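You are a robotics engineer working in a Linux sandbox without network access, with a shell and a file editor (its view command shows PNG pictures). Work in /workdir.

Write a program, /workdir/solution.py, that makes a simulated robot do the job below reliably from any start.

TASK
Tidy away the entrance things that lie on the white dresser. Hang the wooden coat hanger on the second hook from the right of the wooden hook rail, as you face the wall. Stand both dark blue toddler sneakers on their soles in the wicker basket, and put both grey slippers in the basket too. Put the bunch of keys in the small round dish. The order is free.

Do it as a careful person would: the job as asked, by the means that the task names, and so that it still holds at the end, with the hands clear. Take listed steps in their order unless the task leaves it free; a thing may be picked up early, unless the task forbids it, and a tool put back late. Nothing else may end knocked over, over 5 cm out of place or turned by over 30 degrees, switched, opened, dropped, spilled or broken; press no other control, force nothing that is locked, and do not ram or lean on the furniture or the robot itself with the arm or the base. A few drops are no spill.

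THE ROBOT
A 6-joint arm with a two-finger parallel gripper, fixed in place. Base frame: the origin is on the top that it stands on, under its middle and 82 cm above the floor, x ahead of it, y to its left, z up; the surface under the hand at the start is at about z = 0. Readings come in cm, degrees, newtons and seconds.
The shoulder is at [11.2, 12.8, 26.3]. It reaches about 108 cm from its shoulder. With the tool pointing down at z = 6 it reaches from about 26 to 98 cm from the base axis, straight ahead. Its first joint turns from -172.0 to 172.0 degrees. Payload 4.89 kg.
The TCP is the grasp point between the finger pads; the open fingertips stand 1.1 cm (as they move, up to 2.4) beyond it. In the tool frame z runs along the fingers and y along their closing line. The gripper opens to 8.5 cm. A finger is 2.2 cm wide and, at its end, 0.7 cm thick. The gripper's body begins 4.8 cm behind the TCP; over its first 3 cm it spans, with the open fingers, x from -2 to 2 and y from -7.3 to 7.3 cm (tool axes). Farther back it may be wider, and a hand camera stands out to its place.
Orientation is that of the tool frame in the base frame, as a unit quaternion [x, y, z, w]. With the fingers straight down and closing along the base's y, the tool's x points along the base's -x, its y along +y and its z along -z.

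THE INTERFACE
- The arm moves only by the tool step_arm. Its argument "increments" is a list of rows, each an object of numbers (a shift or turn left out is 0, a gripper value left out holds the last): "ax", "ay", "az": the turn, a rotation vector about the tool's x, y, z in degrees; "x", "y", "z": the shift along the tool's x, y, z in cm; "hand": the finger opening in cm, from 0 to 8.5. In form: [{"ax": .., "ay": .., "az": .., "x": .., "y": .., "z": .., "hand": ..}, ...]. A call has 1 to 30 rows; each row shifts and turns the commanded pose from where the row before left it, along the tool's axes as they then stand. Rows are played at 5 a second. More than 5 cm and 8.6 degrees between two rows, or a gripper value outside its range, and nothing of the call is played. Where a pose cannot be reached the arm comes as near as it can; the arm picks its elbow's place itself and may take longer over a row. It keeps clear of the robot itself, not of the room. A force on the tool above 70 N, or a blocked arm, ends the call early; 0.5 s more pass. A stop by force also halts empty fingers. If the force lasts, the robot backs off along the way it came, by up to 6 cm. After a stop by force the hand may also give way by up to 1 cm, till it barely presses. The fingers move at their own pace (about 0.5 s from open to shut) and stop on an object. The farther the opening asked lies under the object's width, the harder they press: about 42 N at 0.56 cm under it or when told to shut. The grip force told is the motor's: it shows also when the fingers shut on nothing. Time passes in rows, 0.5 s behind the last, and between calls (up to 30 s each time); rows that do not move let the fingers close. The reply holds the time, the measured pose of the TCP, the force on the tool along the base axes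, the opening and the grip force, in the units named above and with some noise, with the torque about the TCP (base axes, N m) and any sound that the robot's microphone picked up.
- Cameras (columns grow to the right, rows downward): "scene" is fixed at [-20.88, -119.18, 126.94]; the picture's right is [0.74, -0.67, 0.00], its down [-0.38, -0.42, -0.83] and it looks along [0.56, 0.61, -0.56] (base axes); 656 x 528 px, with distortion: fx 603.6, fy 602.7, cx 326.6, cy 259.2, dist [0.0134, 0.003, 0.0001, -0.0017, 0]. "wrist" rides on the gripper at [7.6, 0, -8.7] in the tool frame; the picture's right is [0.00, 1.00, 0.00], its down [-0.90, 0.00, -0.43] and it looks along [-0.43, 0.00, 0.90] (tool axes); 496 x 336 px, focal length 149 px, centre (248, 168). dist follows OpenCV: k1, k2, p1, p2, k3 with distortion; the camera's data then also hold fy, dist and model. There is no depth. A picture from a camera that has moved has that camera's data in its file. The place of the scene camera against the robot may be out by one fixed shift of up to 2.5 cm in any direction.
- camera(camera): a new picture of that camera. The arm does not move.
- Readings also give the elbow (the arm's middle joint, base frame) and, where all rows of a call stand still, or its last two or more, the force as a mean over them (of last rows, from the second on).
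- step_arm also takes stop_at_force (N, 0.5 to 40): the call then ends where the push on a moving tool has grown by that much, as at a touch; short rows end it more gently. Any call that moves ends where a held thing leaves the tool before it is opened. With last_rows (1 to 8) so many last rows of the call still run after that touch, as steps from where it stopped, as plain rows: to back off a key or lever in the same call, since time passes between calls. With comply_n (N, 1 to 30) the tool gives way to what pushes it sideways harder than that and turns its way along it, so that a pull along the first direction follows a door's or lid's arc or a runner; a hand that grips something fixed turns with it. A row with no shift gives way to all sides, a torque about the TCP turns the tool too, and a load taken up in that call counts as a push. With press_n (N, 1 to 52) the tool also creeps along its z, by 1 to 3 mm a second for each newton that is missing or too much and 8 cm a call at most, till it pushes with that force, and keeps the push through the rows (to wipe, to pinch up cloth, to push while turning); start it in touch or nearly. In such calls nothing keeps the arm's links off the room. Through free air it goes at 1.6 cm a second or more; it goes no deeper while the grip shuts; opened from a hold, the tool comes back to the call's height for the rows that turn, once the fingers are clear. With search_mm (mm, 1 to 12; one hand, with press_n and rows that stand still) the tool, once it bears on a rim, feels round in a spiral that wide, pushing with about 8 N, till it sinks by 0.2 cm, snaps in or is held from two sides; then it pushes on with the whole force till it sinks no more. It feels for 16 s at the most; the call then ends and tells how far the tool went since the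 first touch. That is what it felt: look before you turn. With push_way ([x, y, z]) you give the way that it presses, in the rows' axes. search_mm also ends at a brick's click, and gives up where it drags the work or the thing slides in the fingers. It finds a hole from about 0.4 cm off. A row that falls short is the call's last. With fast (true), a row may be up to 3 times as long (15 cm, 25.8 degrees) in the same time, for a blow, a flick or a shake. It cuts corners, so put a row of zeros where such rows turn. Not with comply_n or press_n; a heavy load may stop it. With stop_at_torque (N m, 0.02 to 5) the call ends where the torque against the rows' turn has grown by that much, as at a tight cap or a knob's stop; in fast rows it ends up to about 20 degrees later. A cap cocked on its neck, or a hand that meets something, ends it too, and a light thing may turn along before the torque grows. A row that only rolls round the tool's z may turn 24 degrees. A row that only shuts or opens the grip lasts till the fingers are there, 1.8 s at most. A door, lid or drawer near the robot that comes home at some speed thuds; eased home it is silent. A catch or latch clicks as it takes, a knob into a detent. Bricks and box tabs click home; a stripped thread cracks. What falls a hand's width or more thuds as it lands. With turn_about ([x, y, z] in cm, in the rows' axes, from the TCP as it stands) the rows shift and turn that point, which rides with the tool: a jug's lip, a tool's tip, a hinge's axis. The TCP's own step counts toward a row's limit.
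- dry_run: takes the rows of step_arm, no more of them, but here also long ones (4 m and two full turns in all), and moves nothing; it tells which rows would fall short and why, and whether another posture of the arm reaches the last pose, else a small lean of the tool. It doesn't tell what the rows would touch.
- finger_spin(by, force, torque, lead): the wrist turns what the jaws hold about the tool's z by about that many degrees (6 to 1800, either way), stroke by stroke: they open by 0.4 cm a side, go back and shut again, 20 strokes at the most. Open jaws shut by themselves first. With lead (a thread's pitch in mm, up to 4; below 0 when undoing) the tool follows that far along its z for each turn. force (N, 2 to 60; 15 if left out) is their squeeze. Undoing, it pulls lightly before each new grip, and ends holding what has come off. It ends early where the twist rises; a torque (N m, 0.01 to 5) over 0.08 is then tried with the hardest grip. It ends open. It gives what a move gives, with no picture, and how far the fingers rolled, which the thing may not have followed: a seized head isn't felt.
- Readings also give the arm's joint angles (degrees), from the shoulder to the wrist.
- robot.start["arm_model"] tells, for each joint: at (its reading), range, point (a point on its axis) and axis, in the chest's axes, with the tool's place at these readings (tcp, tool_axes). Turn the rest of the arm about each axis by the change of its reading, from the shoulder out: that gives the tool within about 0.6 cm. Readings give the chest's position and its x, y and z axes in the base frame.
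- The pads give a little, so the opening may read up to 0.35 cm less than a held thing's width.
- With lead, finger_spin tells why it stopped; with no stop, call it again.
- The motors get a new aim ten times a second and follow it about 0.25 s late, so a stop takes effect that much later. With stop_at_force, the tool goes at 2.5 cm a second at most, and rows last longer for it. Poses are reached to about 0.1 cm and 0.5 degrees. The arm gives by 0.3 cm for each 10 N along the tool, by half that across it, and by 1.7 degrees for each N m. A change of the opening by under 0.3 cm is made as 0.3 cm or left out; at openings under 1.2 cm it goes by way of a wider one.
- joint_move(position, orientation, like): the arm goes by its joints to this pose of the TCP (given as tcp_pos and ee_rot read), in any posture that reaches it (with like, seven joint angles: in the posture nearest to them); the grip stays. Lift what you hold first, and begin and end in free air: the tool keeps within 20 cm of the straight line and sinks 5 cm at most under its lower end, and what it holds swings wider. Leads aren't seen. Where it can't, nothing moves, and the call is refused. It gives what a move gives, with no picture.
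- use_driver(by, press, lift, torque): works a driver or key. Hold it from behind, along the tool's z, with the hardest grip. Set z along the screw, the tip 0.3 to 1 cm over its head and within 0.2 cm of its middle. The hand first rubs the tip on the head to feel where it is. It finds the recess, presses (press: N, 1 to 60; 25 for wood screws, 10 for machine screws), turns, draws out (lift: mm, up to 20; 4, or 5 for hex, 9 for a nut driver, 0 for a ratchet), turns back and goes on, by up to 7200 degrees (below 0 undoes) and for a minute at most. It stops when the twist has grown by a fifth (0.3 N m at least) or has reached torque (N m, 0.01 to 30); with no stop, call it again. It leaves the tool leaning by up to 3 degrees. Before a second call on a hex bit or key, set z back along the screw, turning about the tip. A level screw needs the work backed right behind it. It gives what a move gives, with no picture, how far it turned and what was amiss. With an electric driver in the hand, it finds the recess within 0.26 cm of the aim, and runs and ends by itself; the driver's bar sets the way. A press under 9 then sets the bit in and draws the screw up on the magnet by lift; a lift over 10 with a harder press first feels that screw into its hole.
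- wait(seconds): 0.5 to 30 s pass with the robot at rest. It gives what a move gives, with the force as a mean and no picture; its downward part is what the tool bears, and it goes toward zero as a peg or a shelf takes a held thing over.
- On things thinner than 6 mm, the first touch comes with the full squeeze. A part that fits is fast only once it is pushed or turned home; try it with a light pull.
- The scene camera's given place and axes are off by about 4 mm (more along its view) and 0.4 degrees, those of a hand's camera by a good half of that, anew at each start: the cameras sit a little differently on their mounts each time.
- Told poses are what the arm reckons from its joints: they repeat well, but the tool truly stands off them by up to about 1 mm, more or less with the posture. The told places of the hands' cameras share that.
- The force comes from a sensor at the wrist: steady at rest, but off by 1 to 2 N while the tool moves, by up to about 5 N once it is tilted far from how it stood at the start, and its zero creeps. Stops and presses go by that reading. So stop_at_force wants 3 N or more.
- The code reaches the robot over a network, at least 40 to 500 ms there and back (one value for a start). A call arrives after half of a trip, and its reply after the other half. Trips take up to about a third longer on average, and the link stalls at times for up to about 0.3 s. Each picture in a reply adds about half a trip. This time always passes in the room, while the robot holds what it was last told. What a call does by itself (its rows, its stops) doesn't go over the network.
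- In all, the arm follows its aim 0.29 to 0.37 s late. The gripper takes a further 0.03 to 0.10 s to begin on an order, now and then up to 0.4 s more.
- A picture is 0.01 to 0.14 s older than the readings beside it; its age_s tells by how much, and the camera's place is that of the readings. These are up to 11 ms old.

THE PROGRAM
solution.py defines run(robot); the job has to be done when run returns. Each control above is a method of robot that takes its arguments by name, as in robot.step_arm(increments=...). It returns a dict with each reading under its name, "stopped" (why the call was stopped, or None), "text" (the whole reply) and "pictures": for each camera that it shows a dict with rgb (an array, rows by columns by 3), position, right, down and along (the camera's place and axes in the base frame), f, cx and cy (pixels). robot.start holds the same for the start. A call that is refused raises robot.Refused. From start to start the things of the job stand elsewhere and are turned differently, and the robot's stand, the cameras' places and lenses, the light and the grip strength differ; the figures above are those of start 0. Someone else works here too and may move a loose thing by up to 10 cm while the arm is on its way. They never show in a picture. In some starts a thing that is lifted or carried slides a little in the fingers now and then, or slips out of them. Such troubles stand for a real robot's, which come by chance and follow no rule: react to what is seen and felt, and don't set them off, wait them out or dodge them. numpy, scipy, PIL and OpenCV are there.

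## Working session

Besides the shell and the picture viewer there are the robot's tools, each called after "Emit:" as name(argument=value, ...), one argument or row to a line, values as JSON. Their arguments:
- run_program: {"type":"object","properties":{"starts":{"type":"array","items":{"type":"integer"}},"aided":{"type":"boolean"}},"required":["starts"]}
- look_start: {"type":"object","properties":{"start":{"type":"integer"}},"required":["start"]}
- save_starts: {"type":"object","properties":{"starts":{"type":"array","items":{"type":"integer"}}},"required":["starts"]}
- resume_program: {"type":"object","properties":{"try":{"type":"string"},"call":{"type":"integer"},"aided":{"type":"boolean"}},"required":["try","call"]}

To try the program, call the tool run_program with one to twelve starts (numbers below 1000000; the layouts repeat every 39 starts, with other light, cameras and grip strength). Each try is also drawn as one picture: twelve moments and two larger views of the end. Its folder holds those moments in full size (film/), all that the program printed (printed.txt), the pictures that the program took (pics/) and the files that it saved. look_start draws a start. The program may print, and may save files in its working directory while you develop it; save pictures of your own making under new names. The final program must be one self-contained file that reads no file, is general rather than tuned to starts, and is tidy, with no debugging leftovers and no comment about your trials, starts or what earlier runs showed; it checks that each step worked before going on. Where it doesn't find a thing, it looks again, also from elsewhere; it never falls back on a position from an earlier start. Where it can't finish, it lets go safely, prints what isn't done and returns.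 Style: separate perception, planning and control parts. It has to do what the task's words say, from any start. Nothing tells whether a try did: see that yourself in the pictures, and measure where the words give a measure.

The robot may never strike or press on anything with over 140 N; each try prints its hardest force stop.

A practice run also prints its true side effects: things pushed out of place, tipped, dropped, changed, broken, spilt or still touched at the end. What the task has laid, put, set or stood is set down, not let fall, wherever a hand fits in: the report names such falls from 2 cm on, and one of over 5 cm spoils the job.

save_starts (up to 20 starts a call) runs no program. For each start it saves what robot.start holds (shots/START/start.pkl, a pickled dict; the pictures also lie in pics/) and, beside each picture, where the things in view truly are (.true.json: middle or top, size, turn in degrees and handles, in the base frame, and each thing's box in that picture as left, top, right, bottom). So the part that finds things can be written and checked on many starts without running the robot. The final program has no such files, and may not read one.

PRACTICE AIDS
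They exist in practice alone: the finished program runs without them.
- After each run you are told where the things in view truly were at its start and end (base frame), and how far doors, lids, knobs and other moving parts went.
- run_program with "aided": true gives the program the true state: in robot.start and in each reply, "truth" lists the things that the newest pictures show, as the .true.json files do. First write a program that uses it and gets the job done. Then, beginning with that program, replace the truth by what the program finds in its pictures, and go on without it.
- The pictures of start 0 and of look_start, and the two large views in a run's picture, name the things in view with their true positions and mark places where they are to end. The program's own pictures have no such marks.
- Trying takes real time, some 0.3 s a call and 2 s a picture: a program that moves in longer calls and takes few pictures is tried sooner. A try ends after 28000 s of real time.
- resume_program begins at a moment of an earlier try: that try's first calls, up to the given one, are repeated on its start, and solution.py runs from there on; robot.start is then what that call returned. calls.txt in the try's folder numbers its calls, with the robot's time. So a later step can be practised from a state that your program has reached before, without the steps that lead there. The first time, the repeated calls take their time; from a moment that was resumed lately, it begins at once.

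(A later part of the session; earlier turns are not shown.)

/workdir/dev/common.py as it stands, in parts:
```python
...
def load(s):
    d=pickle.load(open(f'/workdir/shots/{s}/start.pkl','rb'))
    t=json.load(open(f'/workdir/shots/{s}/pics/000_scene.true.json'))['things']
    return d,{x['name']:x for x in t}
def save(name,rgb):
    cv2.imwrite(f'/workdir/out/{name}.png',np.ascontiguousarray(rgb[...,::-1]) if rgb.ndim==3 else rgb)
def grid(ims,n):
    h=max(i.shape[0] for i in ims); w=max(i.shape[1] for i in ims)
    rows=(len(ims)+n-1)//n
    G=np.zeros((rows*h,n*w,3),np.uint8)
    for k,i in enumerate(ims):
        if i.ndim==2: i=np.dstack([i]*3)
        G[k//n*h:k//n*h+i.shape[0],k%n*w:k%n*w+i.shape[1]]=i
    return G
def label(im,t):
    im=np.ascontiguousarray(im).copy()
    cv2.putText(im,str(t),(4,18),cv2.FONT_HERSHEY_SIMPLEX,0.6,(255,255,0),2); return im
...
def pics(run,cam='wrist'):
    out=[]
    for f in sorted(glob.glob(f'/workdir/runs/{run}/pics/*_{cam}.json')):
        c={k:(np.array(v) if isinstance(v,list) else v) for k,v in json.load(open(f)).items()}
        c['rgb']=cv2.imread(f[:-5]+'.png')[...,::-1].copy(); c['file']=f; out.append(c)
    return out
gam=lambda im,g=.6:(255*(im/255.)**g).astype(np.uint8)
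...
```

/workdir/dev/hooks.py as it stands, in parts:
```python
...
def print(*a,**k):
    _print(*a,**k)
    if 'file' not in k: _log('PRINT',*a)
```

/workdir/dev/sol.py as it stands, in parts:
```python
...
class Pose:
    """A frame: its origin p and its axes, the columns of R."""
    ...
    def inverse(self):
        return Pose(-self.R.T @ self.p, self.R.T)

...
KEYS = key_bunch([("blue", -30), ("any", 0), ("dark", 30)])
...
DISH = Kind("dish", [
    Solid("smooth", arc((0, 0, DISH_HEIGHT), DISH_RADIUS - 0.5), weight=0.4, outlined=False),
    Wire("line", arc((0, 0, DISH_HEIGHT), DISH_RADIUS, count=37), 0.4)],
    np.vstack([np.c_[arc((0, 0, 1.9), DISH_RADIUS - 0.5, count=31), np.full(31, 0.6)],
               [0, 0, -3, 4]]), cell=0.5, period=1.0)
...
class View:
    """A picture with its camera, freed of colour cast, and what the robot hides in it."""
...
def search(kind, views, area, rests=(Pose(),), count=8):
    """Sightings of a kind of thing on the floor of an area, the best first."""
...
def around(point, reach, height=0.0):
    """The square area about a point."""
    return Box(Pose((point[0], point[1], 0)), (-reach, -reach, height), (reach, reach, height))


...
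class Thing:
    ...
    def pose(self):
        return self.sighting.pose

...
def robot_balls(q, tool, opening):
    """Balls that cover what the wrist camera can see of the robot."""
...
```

View /workdir/out/a.png

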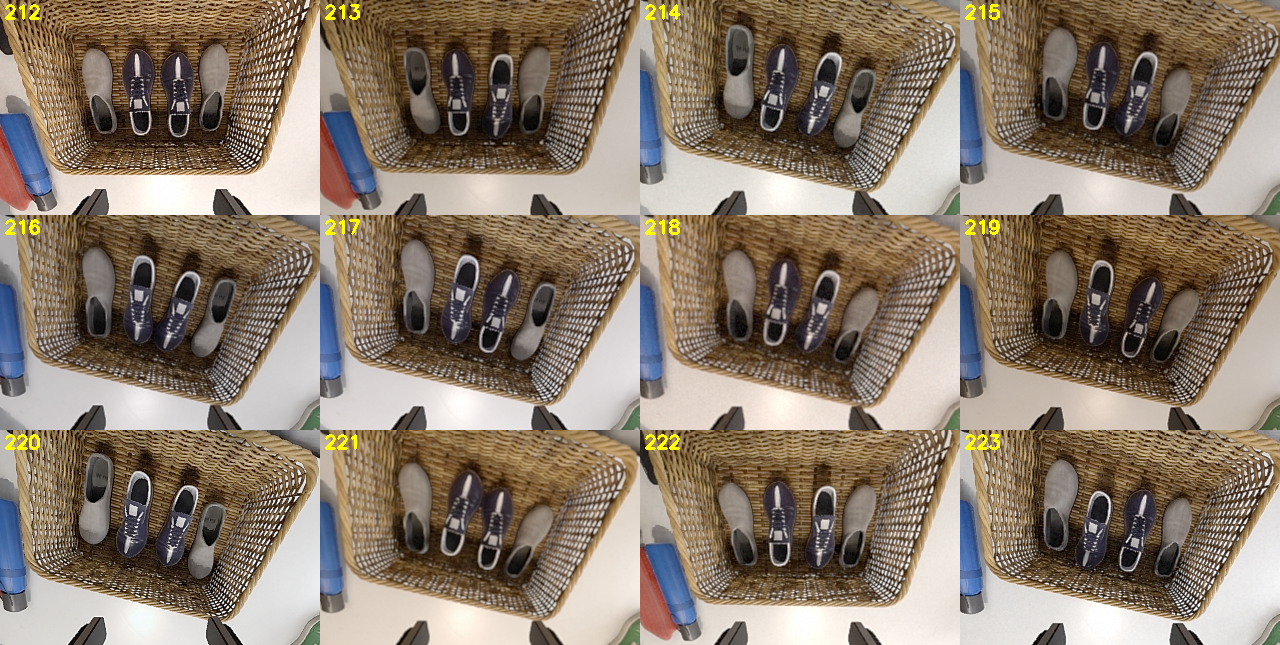

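Emit:
run_program(
  starts=[224,225,226,227,228,229,230,231,232,233,234,235],
)

```text
start 224: the program ran to its end; ended at 516 s after 247 calls; force stops 0; side effects: key dish was pushed out of place; picture: runs/037_start224/film.png
truly, at the start (base frame, cm): wooden hanger middle [98.1, -26.5, 0.7], turned -45.0 degrees; fourth hook rail hook top [83.7, 0.3, 66.8], turned -45.0 degrees; right toddler sneaker middle [38.9, -14.2, 3.6], turned 134.0 degrees; basket top [68.6, -4.9, 0.8], turned -45.0 degrees; left toddler sneaker middle [26.3, -20.4, 3.6], turned -107.0 degrees; left kids slipper middle [52.7, -24.4, 2.3], turned -122.0 degrees; right kids slipper middle [62.8, -38.2, 2.2], turned -30.0 degrees; bunch of keys middle [79.7, -66.5, 0.3], turned 113.0 degrees; key dish top [69.0, -57.6, 0.8], turned -117.0 degrees
truly, at the end (base frame, cm): wooden hanger middle [84.5, 0.9, 55.3], turned -42.0 degrees; fourth hook rail hook top [83.7, 0.3, 66.8], turned -45.0 degrees; right toddler sneaker middle [70.9, -7.3, 4.4], turned -135.0 degrees; basket top [68.6, -5.0, 0.8], turned -45.0 degrees; left toddler sneaker middle [66.0, -2.1, 4.4], turned -134.0 degrees; left kids slipper middle [77.6, -12.8, 3.1], turned -131.0 degrees; right kids slipper middle [59.9, 3.5, 3.0], turned 51.0 degrees; bunch of keys middle [75.1, -53.2, 1.4], turned 111.0 degrees; key dish top [75.2, -53.2, 0.8], turned -149.0 degrees; hat basket middle [68.6, -5.0, 6.5], turned -45.0 degrees; folding umbrella middle [36.3, 5.4, 2.6], turned 45.0 degrees; wallet middle [60.5, 20.9, 0.9], turned -35.0 degrees
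truly, parts that move: key cabinet door turns from 0 (shut) to 105 (open) degrees: 0 at the start, 0 to 0 on the way, 0 at the end; top right hall dresser drawer slides from 0 (shut) to 633 (open) mm: 0 at the start, 0 to 0 on the way, 0 at the end; middle right hall dresser drawer slides from 0 (shut) to 633 (open) mm: 0 at the start, 0 to 0 on the way, 0 at the end
Trouble: the hanger slipped out of the fingers.
Everything is tidied away.

start 225: the program ran to its end; ended at 536 s after 215 calls; force stops 0; side effects: none; picture: runs/037_start225/film.png
truly, at the start (base frame, cm): wooden hanger middle [93.1, 50.6, 0.7], turned 0.0 degrees; fourth hook rail hook top [64.0, 59.4, 66.8], turned 0.0 degrees; right toddler sneaker middle [38.2, 9.1, 3.6], turned 48.0 degrees; basket top [57.0, 45.0, 0.8], turned 0.0 degrees; left toddler sneaker middle [47.6, 25.7, 3.6], turned 176.0 degrees; left kids slipper middle [61.7, 13.2, 2.3], turned -174.0 degrees; right kids slipper middle [77.2, 17.6, 2.2], turned -75.0 degrees; bunch of keys middle [91.6, 18.2, 0.3], turned -76.0 degrees; key dish top [110.1, 10.1, 0.8], turned 168.0 degrees
truly, at the end (base frame, cm): wooden hanger middle [64.1, 60.8, 55.3], turned 7.0 degrees; fourth hook rail hook top [64.0, 59.4, 66.8], turned 0.0 degrees; right toddler sneaker middle [60.1, 44.2, 4.4], turned 87.0 degrees; basket top [57.0, 45.0, 0.8], turned 0.0 degrees; left toddler sneaker middle [53.1, 46.8, 4.4], turned 92.0 degrees; left kids slipper middle [68.2, 45.0, 3.1], turned -87.0 degrees; right kids slipper middle [45.9, 44.2, 3.0], turned -81.0 degrees; bunch of keys middle [111.0, 10.2, 1.4], turned -72.0 degrees; key dish top [110.1, 10.0, 0.8], turned 168.0 degrees; hat basket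 middle [57.0, 45.0, 6.5], turned 0.0 degrees; folding umbrella middle [26.8, 29.5, 2.6], turned 90.0 degrees; wallet middle [33.0, 57.5, 0.9], turned 10.0 degrees
truly, parts that move: key cabinet door turns from 0 (shut) to 105 (open) degrees: 0 at the start, 0 to 0 on the way, 0 at the end; top right hall dresser drawer slides from 0 (shut) to 633 (open) mm: 0 at the start, 0 to 0 on the way, 0 at the end; middle right hall dresser drawer slides from 0 (shut) to 633 (open) mm: 0 at the start, 0 to 0 on the way, 0 at the end
Trouble: a straight move leads out of reach.
Everything is tidied away.

start 226: the program ran to its end; ended at 418 s after 207 calls; force stops 0; side effects: none; picture: runs/037_start226/film.png
truly, at the start (base frame, cm): wooden hanger middle [88.1, 50.6, 0.7], turned 0.0 degrees; fourth hook rail hook top [59.0, 59.4, 66.8], turned 0.0 degrees; right toddler sneaker middle [37.3, 19.2, 3.6], turned -67.0 degrees; basket top [52.0, 45.0, 0.8], turned 0.0 degrees; left toddler sneaker middle [48.1, 21.0, 3.6], turned 90.0 degrees; left kids slipper middle [56.3, 3.2, 2.3], turned 105.0 degrees; right kids slipper middle [75.8, 15.3, 2.2], turned 174.0 degrees; bunch of keys middle [88.3, 32.5, 0.3], turned 162.0 degrees; key dish top [109.7, 6.3, 0.8], turned 116.0 degrees
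truly, at the end (base frame, cm): wooden hanger middle [59.1, 60.4, 55.3], turned 0.0 degrees; fourth hook rail hook top [59.0, 59.4, 66.8], turned 0.0 degrees; right toddler sneaker middle [56.5, 44.7, 4.4], turned -89.0 degrees; basket top [52.0, 45.0, 0.8], turned 0.0 degrees; left toddler sneaker middle [48.2, 45.4, 4.4], turned 91.0 degrees; left kids slipper middle [40.3, 44.1, 3.1], turned 91.0 degrees; right kids slipper middle [62.4, 44.6, 3.0], turned 92.0 degrees; bunch of keys middle [109.8, 6.1, 1.4], turned -108.0 degrees; key dish top [109.5, 6.2, 0.8], turned 116.0 degrees; hat basket middle [52.0, 45.0, 6.5], turned 0.0 degrees; folding umbrella middle [21.8, 29.5, 2.6], turned 90.0 degrees; wallet middle [28.0, 57.5, 0.9], turned 10.0 degrees
truly, parts that move: key cabinet door turns from 0 (shut) to 105 (open) degrees: 0 at the start, 0 to 0 on the way, 0 at the end
Trouble: the sneaker slipped out of the fingers.
Trouble: the fingers missed the keys.
Everything is tidied away.

start 227: the program ran to its end; ended at 465 s after 210 calls; force stops 0; side effects: left toddler sneaker was let fall 4 cm into its place; picture: runs/037_start227/film.png
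truly, at the start (base frame, cm): wooden hanger middle [91.0, -19.4, 0.7], turned -45.0 degrees; fourth hook rail hook top [76.6, 7.4, 66.8], turned -45.0 degrees; right toddler sneaker middle [35.9, 1.7, 3.6], turned 130.0 degrees; basket top [61.5, 2.1, 0.8], turned -45.0 degrees; left toddler sneaker middle [25.1, -20.2, 3.6], turned -77.0 degrees; left kids slipper middle [37.4, -35.3, 2.3], turned 111.0 degrees; right kids slipper middle [55.1, -24.7, 2.2], turned 12.0 degrees; bunch of keys middle [60.8, -56.0, 0.3], turned 30.0 degrees; key dish top [76.5, -67.6, 0.8], turned 21.0 degrees
truly, at the end (base frame, cm): wooden hanger middle [77.7, 8.3, 55.3], turned -42.0 degrees; fourth hook rail hook top [76.6, 7.4, 66.8], turned -45.0 degrees; right toddler sneaker middle [58.2, 5.2, 4.4], turned 38.0 degrees; basket top [61.5, 2.1, 0.8], turned -45.0 degrees; left toddler sneaker middle [65.5, 1.4, 4.4], turned 47.0 degrees; left kids slipper middle [52.6, 9.7, 3.1], turned 48.0 degrees; right kids slipper middle [68.7, -5.7, 3.0], turned 45.0 degrees; bunch of keys middle [76.3, -67.4, 1.5], turned -114.0 degrees; key dish top [76.5, -67.5, 0.8], turned 21.0 degrees; hat basket middle [61.5, 2.1, 6.5], turned -45.0 degrees; folding umbrella middle [29.2, 12.5, 2.6], turned 45.0 degrees; wallet middle [53.4, 28.0, 0.9], turned -35.0 degrees
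truly, parts that move: key cabinet door turns from 0 (shut) to 105 (open) degrees: 0 at the start, 0 to 0 on the way, 0 at the end; top right hall dresser drawer slides from 0 (shut) to 633 (open) mm: 0 at the start, 0 to 0 on the way, 0 at the end; key cabinet lock turns from 0 (shut) to 90 (open) degrees: 0 at the start, 0 to 0 on the way, 0 at the end
Trouble: the hanger has sagged in the fingers.
Everything is tidied away.

start 228: the program ran to its end; ended at 471 s after 203 calls; force stops 0; side effects: none; picture: runs/037_start228/film.png
truly, at the start (base frame, cm): wooden hanger middle [105.2, -33.5, 0.7], turned -45.0 degrees; fourth hook rail hook top [90.8, -6.8, 66.8], turned -45.0 degrees; right toddler sneaker middle [37.9, -30.3, 3.6], turned 152.0 degrees; basket top [75.7, -12.0, 0.8], turned -45.0 degrees; left toddler sneaker middle [53.6, -21.7, 3.6], turned 45.0 degrees; left kids slipper middle [64.3, -33.7, 2.3], turned 122.0 degrees; right kids slipper middle [74.2, -44.5, 2.2], turned 45.0 degrees; bunch of keys middle [83.8, -56.2, 0.3], turned -170.0 degrees; key dish top [57.4, -52.3, 0.8], turned 179.0 degrees
truly, at the end (base frame, cm): wooden hanger middle [91.5, -6.1, 55.3], turned -47.0 degrees; fourth hook rail hook top [90.8, -6.8, 66.8], turned -45.0 degrees; right toddler sneaker middle [72.7, -9.5, 4.4], turned -137.0 degrees; basket top [75.6, -12.0, 0.8], turned -45.0 degrees; left toddler sneaker middle [78.1, -14.7, 4.4], turned 46.0 degrees; left kids slipper middle [83.7, -20.5, 3.1], turned 42.0 degrees; right kids slipper middle [67.1, -3.9, 3.0], turned 50.0 degrees; bunch of keys middle [57.5, -52.3, 1.4], turned -177.0 degrees; key dish top [57.4, -52.3, 0.8], turned 179.0 degrees;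 hat basket middle [75.6, -12.0, 6.5], turned -45.0 degrees; folding umbrella middle [43.3, -1.6, 2.6], turned 45.0 degrees; wallet middle [67.5, 13.8, 0.9], turned -35.0 degrees; trinket dish middle [57.4, -52.3, 1.2], turned 179.0 degrees
truly, parts that move: top right hall dresser drawer slides from 0 (shut) to 633 (open) mm: 0 at the start, 0 to 0 on the way, 0 at the end; middle right hall dresser drawer slides from 0 (shut) to 633 (open) mm: 0 at the start, 0 to 0 on the way, 0 at the end; key cabinet door turns from 0 (shut) to 105 (open) degrees: 0 at the start, 0 to 0 on the way, 0 at the end
Everything is tidied away.

start 229: the program ran to its end; ended at 367 s after 175 calls; force stops 0; side effects: none; picture: runs/037_start229/film.png
truly, at the start (base frame, cm): wooden hanger middle [91.0, -26.4, 0.7], turned -45.0 degrees; fourth hook rail hook top [76.7, 0.3, 66.8], turned -45.0 degrees; right toddler sneaker middle [35.3, -15.4, 3.6], turned 50.0 degrees; basket top [61.5, -4.9, 0.8], turned -45.0 degrees; left toddler sneaker middle [20.8, -31.1, 3.6], turned -69.0 degrees; left kids slipper middle [52.5, -23.8, 2.3], turned 130.0 degrees; right kids slipper middle [54.2, -42.5, 2.2], turned 171.0 degrees; bunch of keys middle [68.0, -48.4, 0.3], turned 31.0 degrees; key dish top [72.9, -74.4, 0.8], turned -145.0 degrees
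truly, at the end (base frame, cm): wooden hanger middle [77.4, 1.0, 55.3], turned -55.0 degrees; fourth hook rail hook top [76.7, 0.3, 66.8], turned -45.0 degrees; right toddler sneaker middle [64.6, -6.9, 4.4], turned 46.0 degrees; basket top [61.5, -4.9, 0.8], turned -45.0 degrees; left toddler sneaker middle [58.4, -2.3, 4.4], turned -138.0 degrees; left kids slipper middle [69.2, -13.3, 3.1], turned 41.0 degrees; right kids slipper middle [53.1, 3.5, 3.0], turned -127.0 degrees; bunch of keys middle [73.0, -74.5, 1.4], turned -122.0 degrees; key dish top [72.8, -74.4, 0.8], turned -145.0 degrees; hat basket middle [61.5, -4.9, 6.5], turned -45.0 degrees; folding umbrella middle [29.2, 5.5, 2.6], turned 45.0 degrees; wallet middle [53.4, 20.9, 0.9], turned -35.0 degrees
truly, parts that move: key cabinet door turns from 0 (shut) to 105 (open) degrees: 0 at the start, 0 to 0 on the way, 0 at the end; top right hall dresser drawer slides from 0 (shut) to 633 (open) mm: 0 at the start, 0 to 0 on the way, 0 at the end; middle right hall dresser drawer slides from 0 (shut) to 633 (open) mm: 0 at the start, 0 to 0 on the way, 0 at the end
Trouble: the fingers did not get round the slipper.
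Trouble: the slipper slipped out of the fingers.
Everything is tidied away.

start 230: the program ran to its end; ended at 408 s after 182 calls; force stops 0; side effects: none; picture: runs/037_start230/film.png
truly, at the start (base frame, cm): wooden hanger middle [105.2, -33.5, 0.7], turned -45.0 degrees; fourth hook rail hook top [90.8, -6.8, 66.8], turned -45.0 degrees; right toddler sneaker middle [59.4, -20.4, 3.6], turned 137.0 degrees; basket top [75.7, -12.0, 0.8], turned -45.0 degrees; left toddler sneaker middle [45.4, -33.9, 3.6], turned -135.0 degrees; left kids slipper middle [50.2, -50.2, 2.3], turned 119.0 degrees; right kids slipper middle [70.5, -36.2, 2.2], turned 137.0 degrees; bunch of keys middle [86.1, -39.6, 0.3], turned -140.0 degrees; key dish top [73.6, -78.4, 0.8], turned 172.0 degrees
truly, at the end (base frame, cm): wooden hanger middle [91.5, -6.2, 55.3], turned -57.0 degrees; fourth hook rail hook top [90.8, -6.8, 66.8], turned -45.0 degrees; right toddler sneaker middle [77.5, -14.4, 4.4], turned -136.0 degrees; basket top [75.5, -11.9, 0.8], turned -45.0 degrees; left toddler sneaker middle [73.0, -9.6, 4.4], turned -136.0 degrees; left kids slipper middle [82.7, -19.8, 3.1], turned 42.0 degrees; right kids slipper middle [68.1, -4.0, 3.0], turned -132.0 degrees; bunch of keys middle [73.7, -79.0, 1.4], turned -156.0 degrees; key dish top [73.5, -78.4, 0.8], turned 169.0 degrees; hat basket middle [75.5, -11.9, 6.5], turned -45.0 degrees; folding umbrella middle [43.3, -1.6, 2.6], turned 45.0 degrees; wallet middle [67.5, 13.8, 0.9], turned -35.0 degrees
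truly, parts that move: top right hall dresser drawer slides from 0 (shut) to 633 (open) mm: 0 at the start, 0 to 0 on the way, 0 at the end; key cabinet door turns from 0 (shut) to 105 (open) degrees: 0 at the start, 0 to 0 on the way, 0 at the end; middle right hall dresser drawer slides from 0 (shut) to 633 (open) mm: 0 at the start, 0 to 0 on the way, 0 at the end
Trouble: the slipper slipped out of the fingers.
Everything is tidied away.

start 231: the program ran to its end; ended at 350 s after 172 calls; force stops 0; side effects: none; picture: runs/037_start231/film.png
truly, at the start (base frame, cm): wooden hanger middle [105.1, -33.5, 0.7], turned -45.0 degrees; fourth hook rail hook top [90.8, -6.8, 66.8], turned -45.0 degrees; right toddler sneaker middle [45.4, -13.3, 3.6], turned -151.0 degrees; basket top [75.7, -12.0, 0.8], turned -45.0 degrees; left toddler sneaker middle [51.3, -26.3, 3.6], turned 38.0 degrees; left kids slipper middle [43.6, -43.3, 2.3], turned -117.0 degrees; right kids slipper middle [73.6, -57.1, 2.2], turned 141.0 degrees; bunch of keys middle [86.1, -46.2, 0.3], turned -158.0 degrees; key dish top [60.0, -59.4, 0.8], turned 47.0 degrees
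truly, at the end (base frame, cm): wooden hanger middle [91.7, -6.0, 55.3], turned -41.0 degrees; fourth hook rail hook top [90.8, -6.8, 66.8], turned -45.0 degrees; right toddler sneaker middle [77.9, -14.5, 4.4], turned -136.0 degrees; basket top [75.0, -11.5, 0.8], turned -46.0 degrees; left toddler sneaker middle [72.7, -9.1, 4.4], turned 44.0 degrees; left kids slipper middle [67.3, -2.4, 3.1], turned -136.0 degrees; right kids slipper middle [82.2, -19.7, 3.0], turned -126.0 degrees; bunch of keys middle [59.6, -59.1, 1.5], turned -178.0 degrees; key dish top [60.0, -59.4, 0.8], turned 47.0 degrees; hat basket middle [75.0, -11.5, 6.5], turned -46.0 degrees; folding umbrella middle [43.3, -1.6, 2.6], turned 45.0 degrees; wallet middle [67.5, 13.8, 0.9], turned -35.0 degrees
truly, parts that move: key cabinet door turns from 0 (shut) to 105 (open) degrees: 0 at the start, 0 to 0 on the way, 0 at the end; top right hall dresser drawer slides from 0 (shut) to 633 (open) mm: 0 at the start, 0 to 0 on the way, 0 at the end
Everything is tidied away.

start 232: the program ran to its end; ended at 382 s after 164 calls; force stops 0; side effects: none; picture: runs/037_start232/film.png
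truly, at the start (base frame, cm): wooden hanger middle [105.0, -30.5, 0.7], turned -49.0 degrees; right toddler sneaker middle [52.6, -20.2, 3.6], turned 17.0 degrees; basket top [68.6, -4.9, 0.8], turned -45.0 degrees; left toddler sneaker middle [27.7, -21.7, 3.6], turned 138.0 degrees; left kids slipper middle [45.9, -41.2, 2.3], turned 35.0 degrees; right kids slipper middle [65.9, -35.6, 2.2], turned -135.0 degrees; bunch of keys middle [83.5, -41.5, 0.3], turned 95.0 degrees; key dish top [65.2, -66.9, 0.8], turned -106.0 degrees
truly, at the end (base frame, cm): right toddler sneaker middle [70.8, -7.5, 4.4], turned 43.0 degrees; basket top [68.6, -4.9, 0.8], turned -45.0 degrees; left toddler sneaker middle [65.8, -2.0, 4.4], turned -135.0 degrees; left kids slipper middle [76.7, -13.3, 3.1], turned 39.0 degrees; right kids slipper middle [60.7, 3.3, 3.0], turned -134.0 degrees; bunch of keys middle [65.1, -66.9, 1.4], turned 97.0 degrees; key dish top [65.2, -66.9, 0.8], turned -106.0 degrees; hat basket middle [68.6, -4.9, 6.5], turned -45.0 degrees; folding umbrella middle [36.3, 5.5, 2.6], turned 45.0 degrees; wallet middle [60.4, 20.9, 0.9], turned -35.0 degrees
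truly, parts that move: top right hall dresser drawer slides from 0 (shut) to 633 (open) mm: 0 at the start, 0 to 0 on the way, 0 at the end; middle right hall dresser drawer slides from 0 (shut) to 633 (open) mm: 0 at the start, 0 to 0 on the way, 0 at the end
Everything is tidied away.

start 233: the program ran to its end; ended at 392 s after 166 calls; force stops 0; side effects: none; picture: runs/037_start233/film.png
truly, at the start (base frame, cm): wooden hanger middle [98.1, 50.6, 0.7], turned 0.0 degrees; fourth hook rail hook top [69.0, 59.4, 66.8], turned 0.0 degrees; right toddler sneaker middle [40.4, 0.4, 3.6], turned -37.0 degrees; basket top [62.0, 45.0, 0.8], turned 0.0 degrees; left toddler sneaker middle [58.0, 11.3, 3.6], turned 132.0 degrees; left kids slipper middle [81.1, 24.0, 2.3], turned -142.0 degrees; right kids slipper middle [79.0, 2.7, 2.2], turned 41.0 degrees; bunch of keys middle [95.0, 23.7, 0.3], turned -127.0 degrees; key dish top [107.6, 1.2, 0.8], turned -119.0 degrees
truly, at the end (base frame, cm): wooden hanger middle [69.1, 60.3, 55.3], turned -8.0 degrees; fourth hook rail hook top [69.0, 59.4, 66.8], turned 0.0 degrees; right toddler sneaker middle [58.6, 44.1, 4.4], turned -87.0 degrees; basket top [62.0, 45.0, 0.8], turned 0.0 degrees; left toddler sneaker middle [65.7, 45.4, 4.4], turned 89.0 degrees; left kids slipper middle [72.9, 45.9, 3.1], turned -92.0 degrees; right kids slipper middle [50.3, 44.6, 3.0], turned 93.0 degrees; bunch of keys middle [107.8, 1.1, 1.4], turned -106.0 degrees; key dish top [107.6, 1.2, 0.8], turned -120.0 degrees; hat basket middle [62.0, 45.0, 6.5], turned 0.0 degrees; folding umbrella middle [31.8, 29.5, 2.6], turned 90.0 degrees; wallet middle [38.0, 57.5, 0.9], turned 10.0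 degrees
truly, parts that move: key cabinet door turns from 0 (shut) to 105 (open) degrees: 0 at the start, 0 to 0 on the way, 0 at the end
Everything is tidied away.

start 234: the program ran to its end; ended at 496 s after 230 calls; force stops 0; side effects: none; picture: runs/037_start234/film.png
truly, at the start (base frame, cm): wooden hanger middle [105.2, -33.5, 0.7], turned -45.0 degrees; fourth hook rail hook top [90.8, -6.8, 66.8], turned -45.0 degrees; right toddler sneaker middle [48.4, -15.5, 3.6], turned 141.0 degrees; basket top [75.7, -12.0, 0.8], turned -45.0 degrees; left toddler sneaker middle [34.3, -29.6, 3.6], turned -126.0 degrees; left kids slipper middle [46.7, -41.7, 2.3], turned -14.0 degrees; right kids slipper middle [71.4, -37.0, 2.2], turned -67.0 degrees; bunch of keys middle [92.5, -46.1, 0.3], turned 152.0 degrees; key dish top [75.0, -75.5, 0.8], turned -134.0 degrees
truly, at the end (base frame, cm): wooden hanger middle [91.6, -6.0, 55.3], turned -50.0 degrees; fourth hook rail hook top [90.8, -6.8, 66.8], turned -45.0 degrees; right toddler sneaker middle [77.3, -14.9, 4.4], turned -132.0 degrees; basket top [75.6, -11.9, 0.8], turned -45.0 degrees; left toddler sneaker middle [72.2, -9.2, 4.4], turned -131.0 degrees; left kids slipper middle [67.0, -4.3, 3.1], turned 48.0 degrees; right kids slipper middle [82.6, -19.7, 3.0], turned -135.0 degrees; bunch of keys middle [75.2, -76.0, 1.3], turned -155.0 degrees; key dish top [75.0, -75.5, 0.8], turned -134.0 degrees; hat basket middle [75.6, -11.9, 6.5], turned -45.0 degrees; folding umbrella middle [43.3, -1.6, 2.6], turned 45.0 degrees; wallet middle [67.5, 13.8, 0.9], turned -35.0 degrees
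truly, parts that move: top right hall dresser drawer slides from 0 (shut) to 633 (open) mm: 0 at the start, 0 to 0 on the way, 0 at the end; key cabinet door turns from 0 (shut) to 105 (open) degrees: 0 at the start, 0 to 0 on the way, 0 at the end; middle right hall dresser drawer slides from 0 (shut) to 633 (open) mm: 0 at the start, 0 to 0 on the way, 0 at the end
Trouble: the sneaker slipped out of the fingers.
Trouble: the sneaker slipped out of the fingers.
Trouble: the sneaker slipped out of the fingers.
Everything is tidied away.

start 235: the program ran to its end; ended at 610 s after 275 calls; force stops 0; side effects: none; picture: runs/037_start235/film.png
truly, at the start (base frame, cm): wooden hanger middle [105.2, -33.5, 0.7], turned -45.0 degrees; fourth hook rail hook top [90.8, -6.8, 66.8], turned -45.0 degrees; right toddler sneaker middle [35.9, -29.4, 3.6], turned -59.0 degrees; basket top [75.7, -12.0, 0.8], turned -45.0 degrees; left toddler sneaker middle [53.4, -23.7, 3.6], turned 125.0 degrees; left kids slipper middle [66.4, -40.8, 2.3], turned -63.0 degrees; right kids slipper middle [60.1, -59.1, 2.2], turned 76.0 degrees; bunch of keys middle [85.6, -43.6, 0.3], turned -30.0 degrees; key dish top [82.7, -70.6, 0.8], turned 139.0 degrees
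truly, at the end (base frame, cm): wooden hanger middle [91.5, -6.1, 55.3], turned -57.0 degrees; fourth hook rail hook top [90.8, -6.8, 66.8], turned -45.0 degrees; right toddler sneaker middle [77.8, -14.6, 4.4], turned 45.0 degrees; basket top [75.6, -11.9, 0.8], turned -45.0 degrees; left toddler sneaker middle [73.1, -10.0, 4.4], turned 43.0 degrees; left kids slipper middle [66.7, -4.2, 3.1], turned -140.0 degrees; right kids slipper middle [83.8, -20.8, 3.0], turned 48.0 degrees; bunch of keys middle [83.0, -71.4, 1.4], turned -129.0 degrees; key dish top [82.4, -70.9, 0.8], turned 135.0 degrees; hat basket middle [75.6, -11.9, 6.5], turned -45.0 degrees; folding umbrella middle [43.3, -1.6, 2.6], turned 45.0 degrees; wallet middle [67.5, 13.8, 0.9], turned -35.0 degrees
truly, parts that move: top right hall dresser drawer slides from 0 (shut) to 633 (open) mm: 0 at the start, 0 to 0 on the way, 0 at the end; key cabinet door turns from 0 (shut) to 105 (open) degrees: 0 at the start, 0 to 0 on the way, 0 at the end; middle right hall dresser drawer slides from 0 (shut) to 633 (open) mm: 0 at the start, 0 to 0 on the way, 0 at the end
Trouble: the slipper slipped out of the fingers.
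Trouble: the slipper slipped out of the fingers.
Trouble: the sneaker slipped out of the fingers.
Trouble: the sneaker slipped out of the fingers.
Trouble: the hanger slipped out of the fingers.
Trouble: the keys slipped out of the fingers.
Everything is tidied away.
```

```bash
cd /workdir/dev; ls ../runs/037_start224/pics | grep wrist.png | tr '\n' ' ' | sed 's/_wrist.png//g'; python3 - <<'E'
from common import *
P=pics('037_start224')
sel=P[-44:-8]
print([c['file'].split('/')[-1][:3] for c in sel])
save('a',grid([label(cv2.resize(gam(c['rgb'],.8),None,fx=.5,fy=.5,interpolation=cv2.INTER_AREA),c['file'].split('/')[-1][:3]) for c in sel],6))
E
```

```text
000 002 005 008 011 014 016 019 021 024 026 029 031 034 038 040 048 053 056 058 061 064 067 075 078 081 083 085 089 091 094 096 105 107 109 112 115 117 126 128 131 133 140 142 144 146 148 151 153 156 158 160 164 166 168 172 174 179 181 198 200 203 206 208 210 212 214 221 223 226 228 230 240 246 248 251 253 255 257 259 268 275 277 279 281 283 286 288 ['144', '146', '148', '151', '153', '156', '158', '160', '164', '166', '168', '172', '174', '179', '181', '198', '200', '203', '206', '208', '210', '212', '214', '221', '223', '226', '228', '230', '240', '246', '248', '251', '253', '255', '257', '259']
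```

View /workdir/out/a.png

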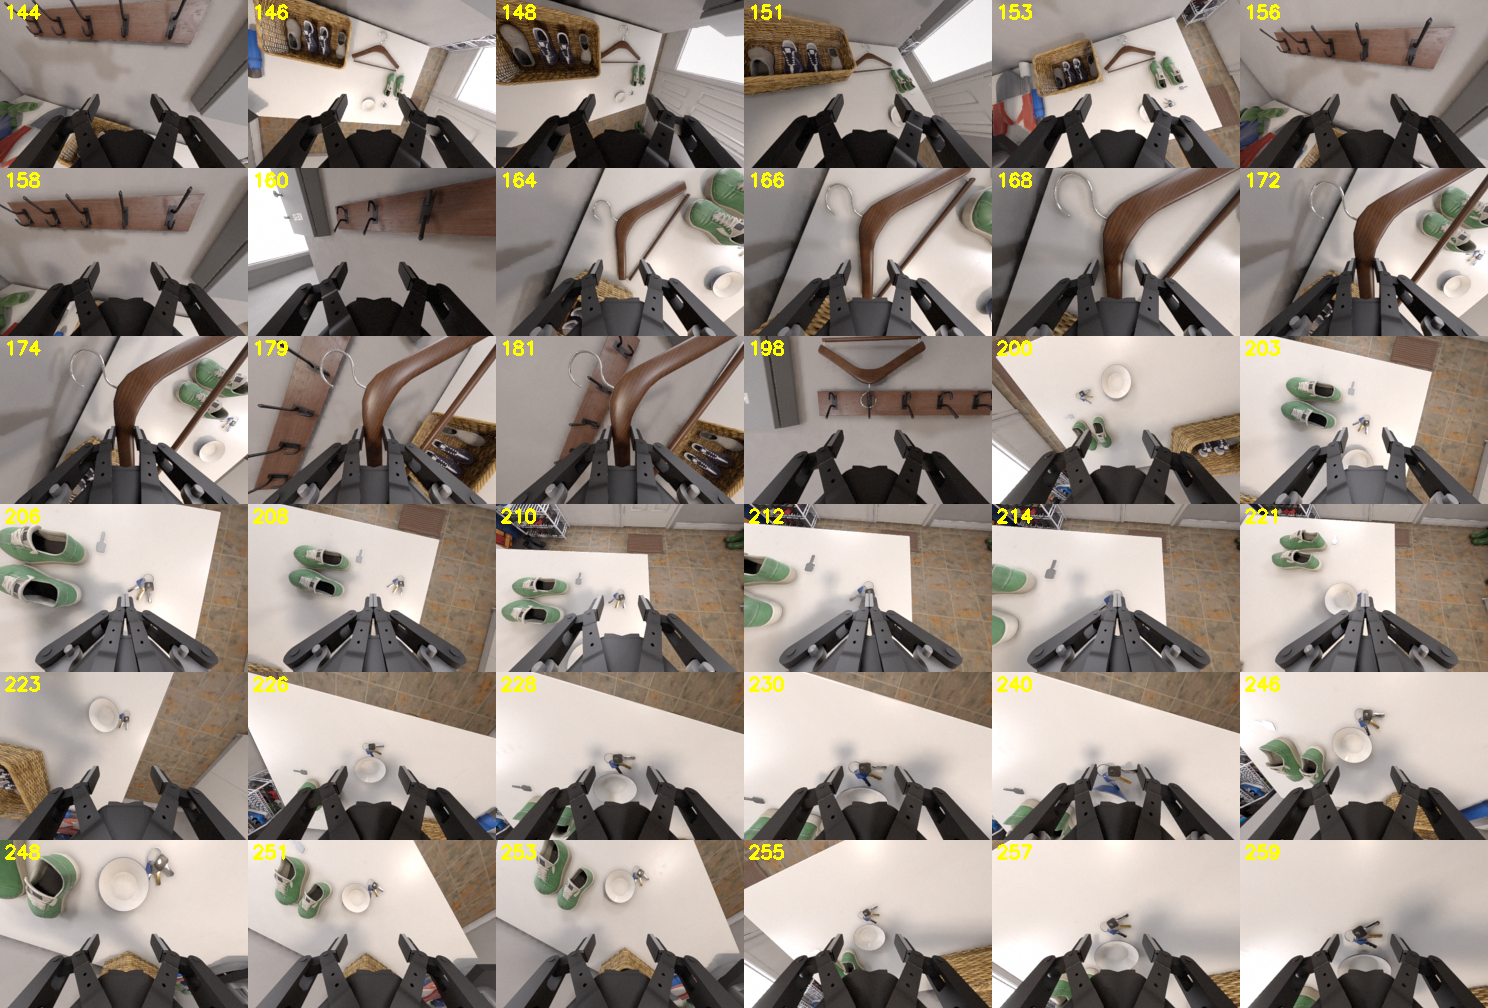

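```bash
cd /workdir/dev; python3 - <<'E'
from common import *; from sol import *
P=pics('037_start224')
cam=lambda c: Pose(c['position'],np.c_[c['right'],c['down'],c['along']])
d,_=load(0); t0=Pose(d['tcp_pos'],Rotation.from_quat(d['ee_rot']).as_matrix()); rel=cam(d['pictures']['wrist']).inverse()@t0
for c in P:
    n=int(c['file'].split('/')[-1][:3])
    if n<200 or n>277: continue
    t=cam(c)@rel; V=View(c,robot_balls(None,t,0 if n in(206,208,212,214,221) else 8.5))
    D=search(DISH,[V],around((70,-56),14),count=4); K=search(KEYS,[V],around((72,-60),20),count=6)
    f=lambda L:'%s %.2f'%(L[0].pose.p[:2].round(1),L[0].score) if L else '-'
    print(n,'tcp',t.p.round(1),'tilt %.0f'%(180-t.tilt),'dish',f(D),'keys',f(K), K and round(K[0].pose.yaw))
E
sed -n 172,205p ../runs/037_start224/calls.txt | tr '\n' ';'
```

```text
200 tcp [ 75.8 -53.9  23.2] tilt 1 dish [ 68.8 -57.4] 0.54 keys [ 79.2 -66.4] 0.51 114
203 tcp [ 78.4 -66.3  15.7] tilt 25 dish [ 71.2 -64. ] 0.33 keys [ 79.8 -66.9] 0.56 114
206 tcp [ 78.3 -66.6   6.8] tilt 25 dish [ 84.5 -48.8] 0.30 keys [ 78.1 -72.2] 0.53 116
208 tcp [ 78.4 -66.2  15.8] tilt 25 dish [ 84.8 -64.8] 0.30 keys [ 76.9 -76.1] 0.47 116
210 tcp [ 74.3 -74.6  15.1] tilt 40 dish [ 73. -71.] 0.38 keys [ 76.8 -76.2] 0.54 119
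212 tcp [ 74.2 -74.9   6.1] tilt 40 dish [ 82.6 -64.6] 0.31 keys [ 76.7 -76.2] 0.52 119
214 tcp [ 76.2 -76.4   4.6] tilt 40 dish [ 83.7 -67.3] 0.33 keys [ 90.2 -67.6] 0.23 129
221 tcp [ 62.1 -61.6  15.3] tilt 40 dish [ 69.  -57.7] 0.55 keys [ 72.3 -50.5] 0.24 146
223 tcp [ 58.  -59.1  23.3] tilt 0 dish [ 69.  -57.5] 0.54 keys [ 64.7 -63. ] 0.45 118
226 tcp [ 64.  -63.8  14. ] tilt 1 dish [ 68.5 -57.4] 0.52 keys [ 64.2 -62.8] 0.57 119
228 tcp [ 63.5 -63.6   6.1] tilt 1 dish [ 68.6 -57.5] 0.46 keys [ 64.2 -62.9] 0.59 119
230 tcp [ 63.5 -63.7   2.6] tilt 1 dish [ 60.8 -68.6] 0.37 keys [ 64.1 -62.9] 0.58 118
240 tcp [ 63.5 -63.6   5.2] tilt 0 dish [ 59.4 -66.1] 0.36 keys [ 65.7 -60.7] 0.43 115
246 tcp [ 71.3 -52.4  12.4] tilt 10 dish [ 74.7 -53.3] 0.54 keys [ 67.9 -56.9] 0.57 116
248 tcp [ 74.8 -49.1  12.8] tilt 16 dish [ 74.8 -53.4] 0.58 keys [ 68.  -57.1] 0.42 118
251 tcp [ 68.9 -49.8  23.2] tilt 1 dish [ 74.7 -53.5] 0.56 keys [ 67.9 -57.1] 0.52 117
253 tcp [ 75.1 -45.9  23.2] tilt 1 dish [ 74.8 -53.5] 0.53 keys [ 68.  -57.1] 0.41 116
255 tcp [ 68.  -57.3  14. ] tilt 1 dish [ 74.5 -53.2] 0.53 keys [ 67.8 -56.9] 0.57 116
257 tcp [ 67.9 -57.    6. ] tilt 1 dish [ 61.9 -45. ] 0.32 keys [ 67.7 -56.9] 0.60 116
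259 tcp [ 67.8 -57.1   2.6] tilt 1 dish [ 62.7 -62.5] 0.34 keys [ 67.6 -57. ] 0.60 116
268 tcp [ 67.7 -57.1   5.3] tilt 1 dish [ 63.6 -60.9] 0.34 keys [ 70.3 -55.5] 0.41 120
275 tcp [ 79.9 -51.4  12.4] tilt 10 dish [ 75.1 -53. ] 0.43 keys [ 75.1 -52.9] 0.52 112
277 tcp [ 79.9 -51.4  12.4] tilt 10 dish [ 75.1 -53. ] 0.43 keys [ 75.1 -52.9] 0.52 112
172 393.2 s camera;173 396.5 s step_arm;174 396.6 s camera;175 399.5 s step_arm;176 399.6 s camera;177 401.9 s step_arm;178 402.0 s camera;179 404.2 s step_arm;180 405.2 s step_arm;181 410.2 s step_arm;182 411.8 s step_arm;183 414.2 s step_arm;184 414.3 s camera;185 417.4 s step_arm;186 417.5 s camera;187 422.9 s step_arm;188 427.5 s step_arm;189 427.7 s camera;190 430.3 s step_arm;191 430.4 s camera;192 432.9 s step_arm;193 433.1 s camera;194 435.2 s step_arm;195 436.4 s step_arm;196 437.6 s step_arm;197 438.8 s step_arm;198 440.0 s step_arm;199 441.4 s step_arm;200 443.0 s step_arm;201 444.0 s step_arm;202 444.1 s camera;203 446.4 s step_arm;204 448.2 s step_arm;205 449.6 s step_arm;
```

```bash
cd /workdir; ls; ls runs | tail -30; wc -l solution.py dev/src/*
```

```text
dev
out
pics
runs
shots
solution.py
start0
035_start12
035_start22
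035_start3
035_start30
035_start36
035_start9
036_start212
036_start213
036_start214
036_start215
036_start216
036_start217
036_start218
036_start219
036_start220
036_start221
036_start222
036_start223
037_start224
037_start225
037_start226
037_start227
037_start228
037_start229
037_start230
037_start231
037_start232
037_start233
037_start234
037_start235
  2355 solution.py
    18 dev/src/00_head.py
   211 dev/src/10_geometry.py
   207 dev/src/20_things.py
   528 dev/src/30_perception.py
   169 dev/src/35_scene.py
   559 dev/src/40_planning.py
   117 dev/src/50_control.py
   546 dev/src/60_job.py
  4710 total
```

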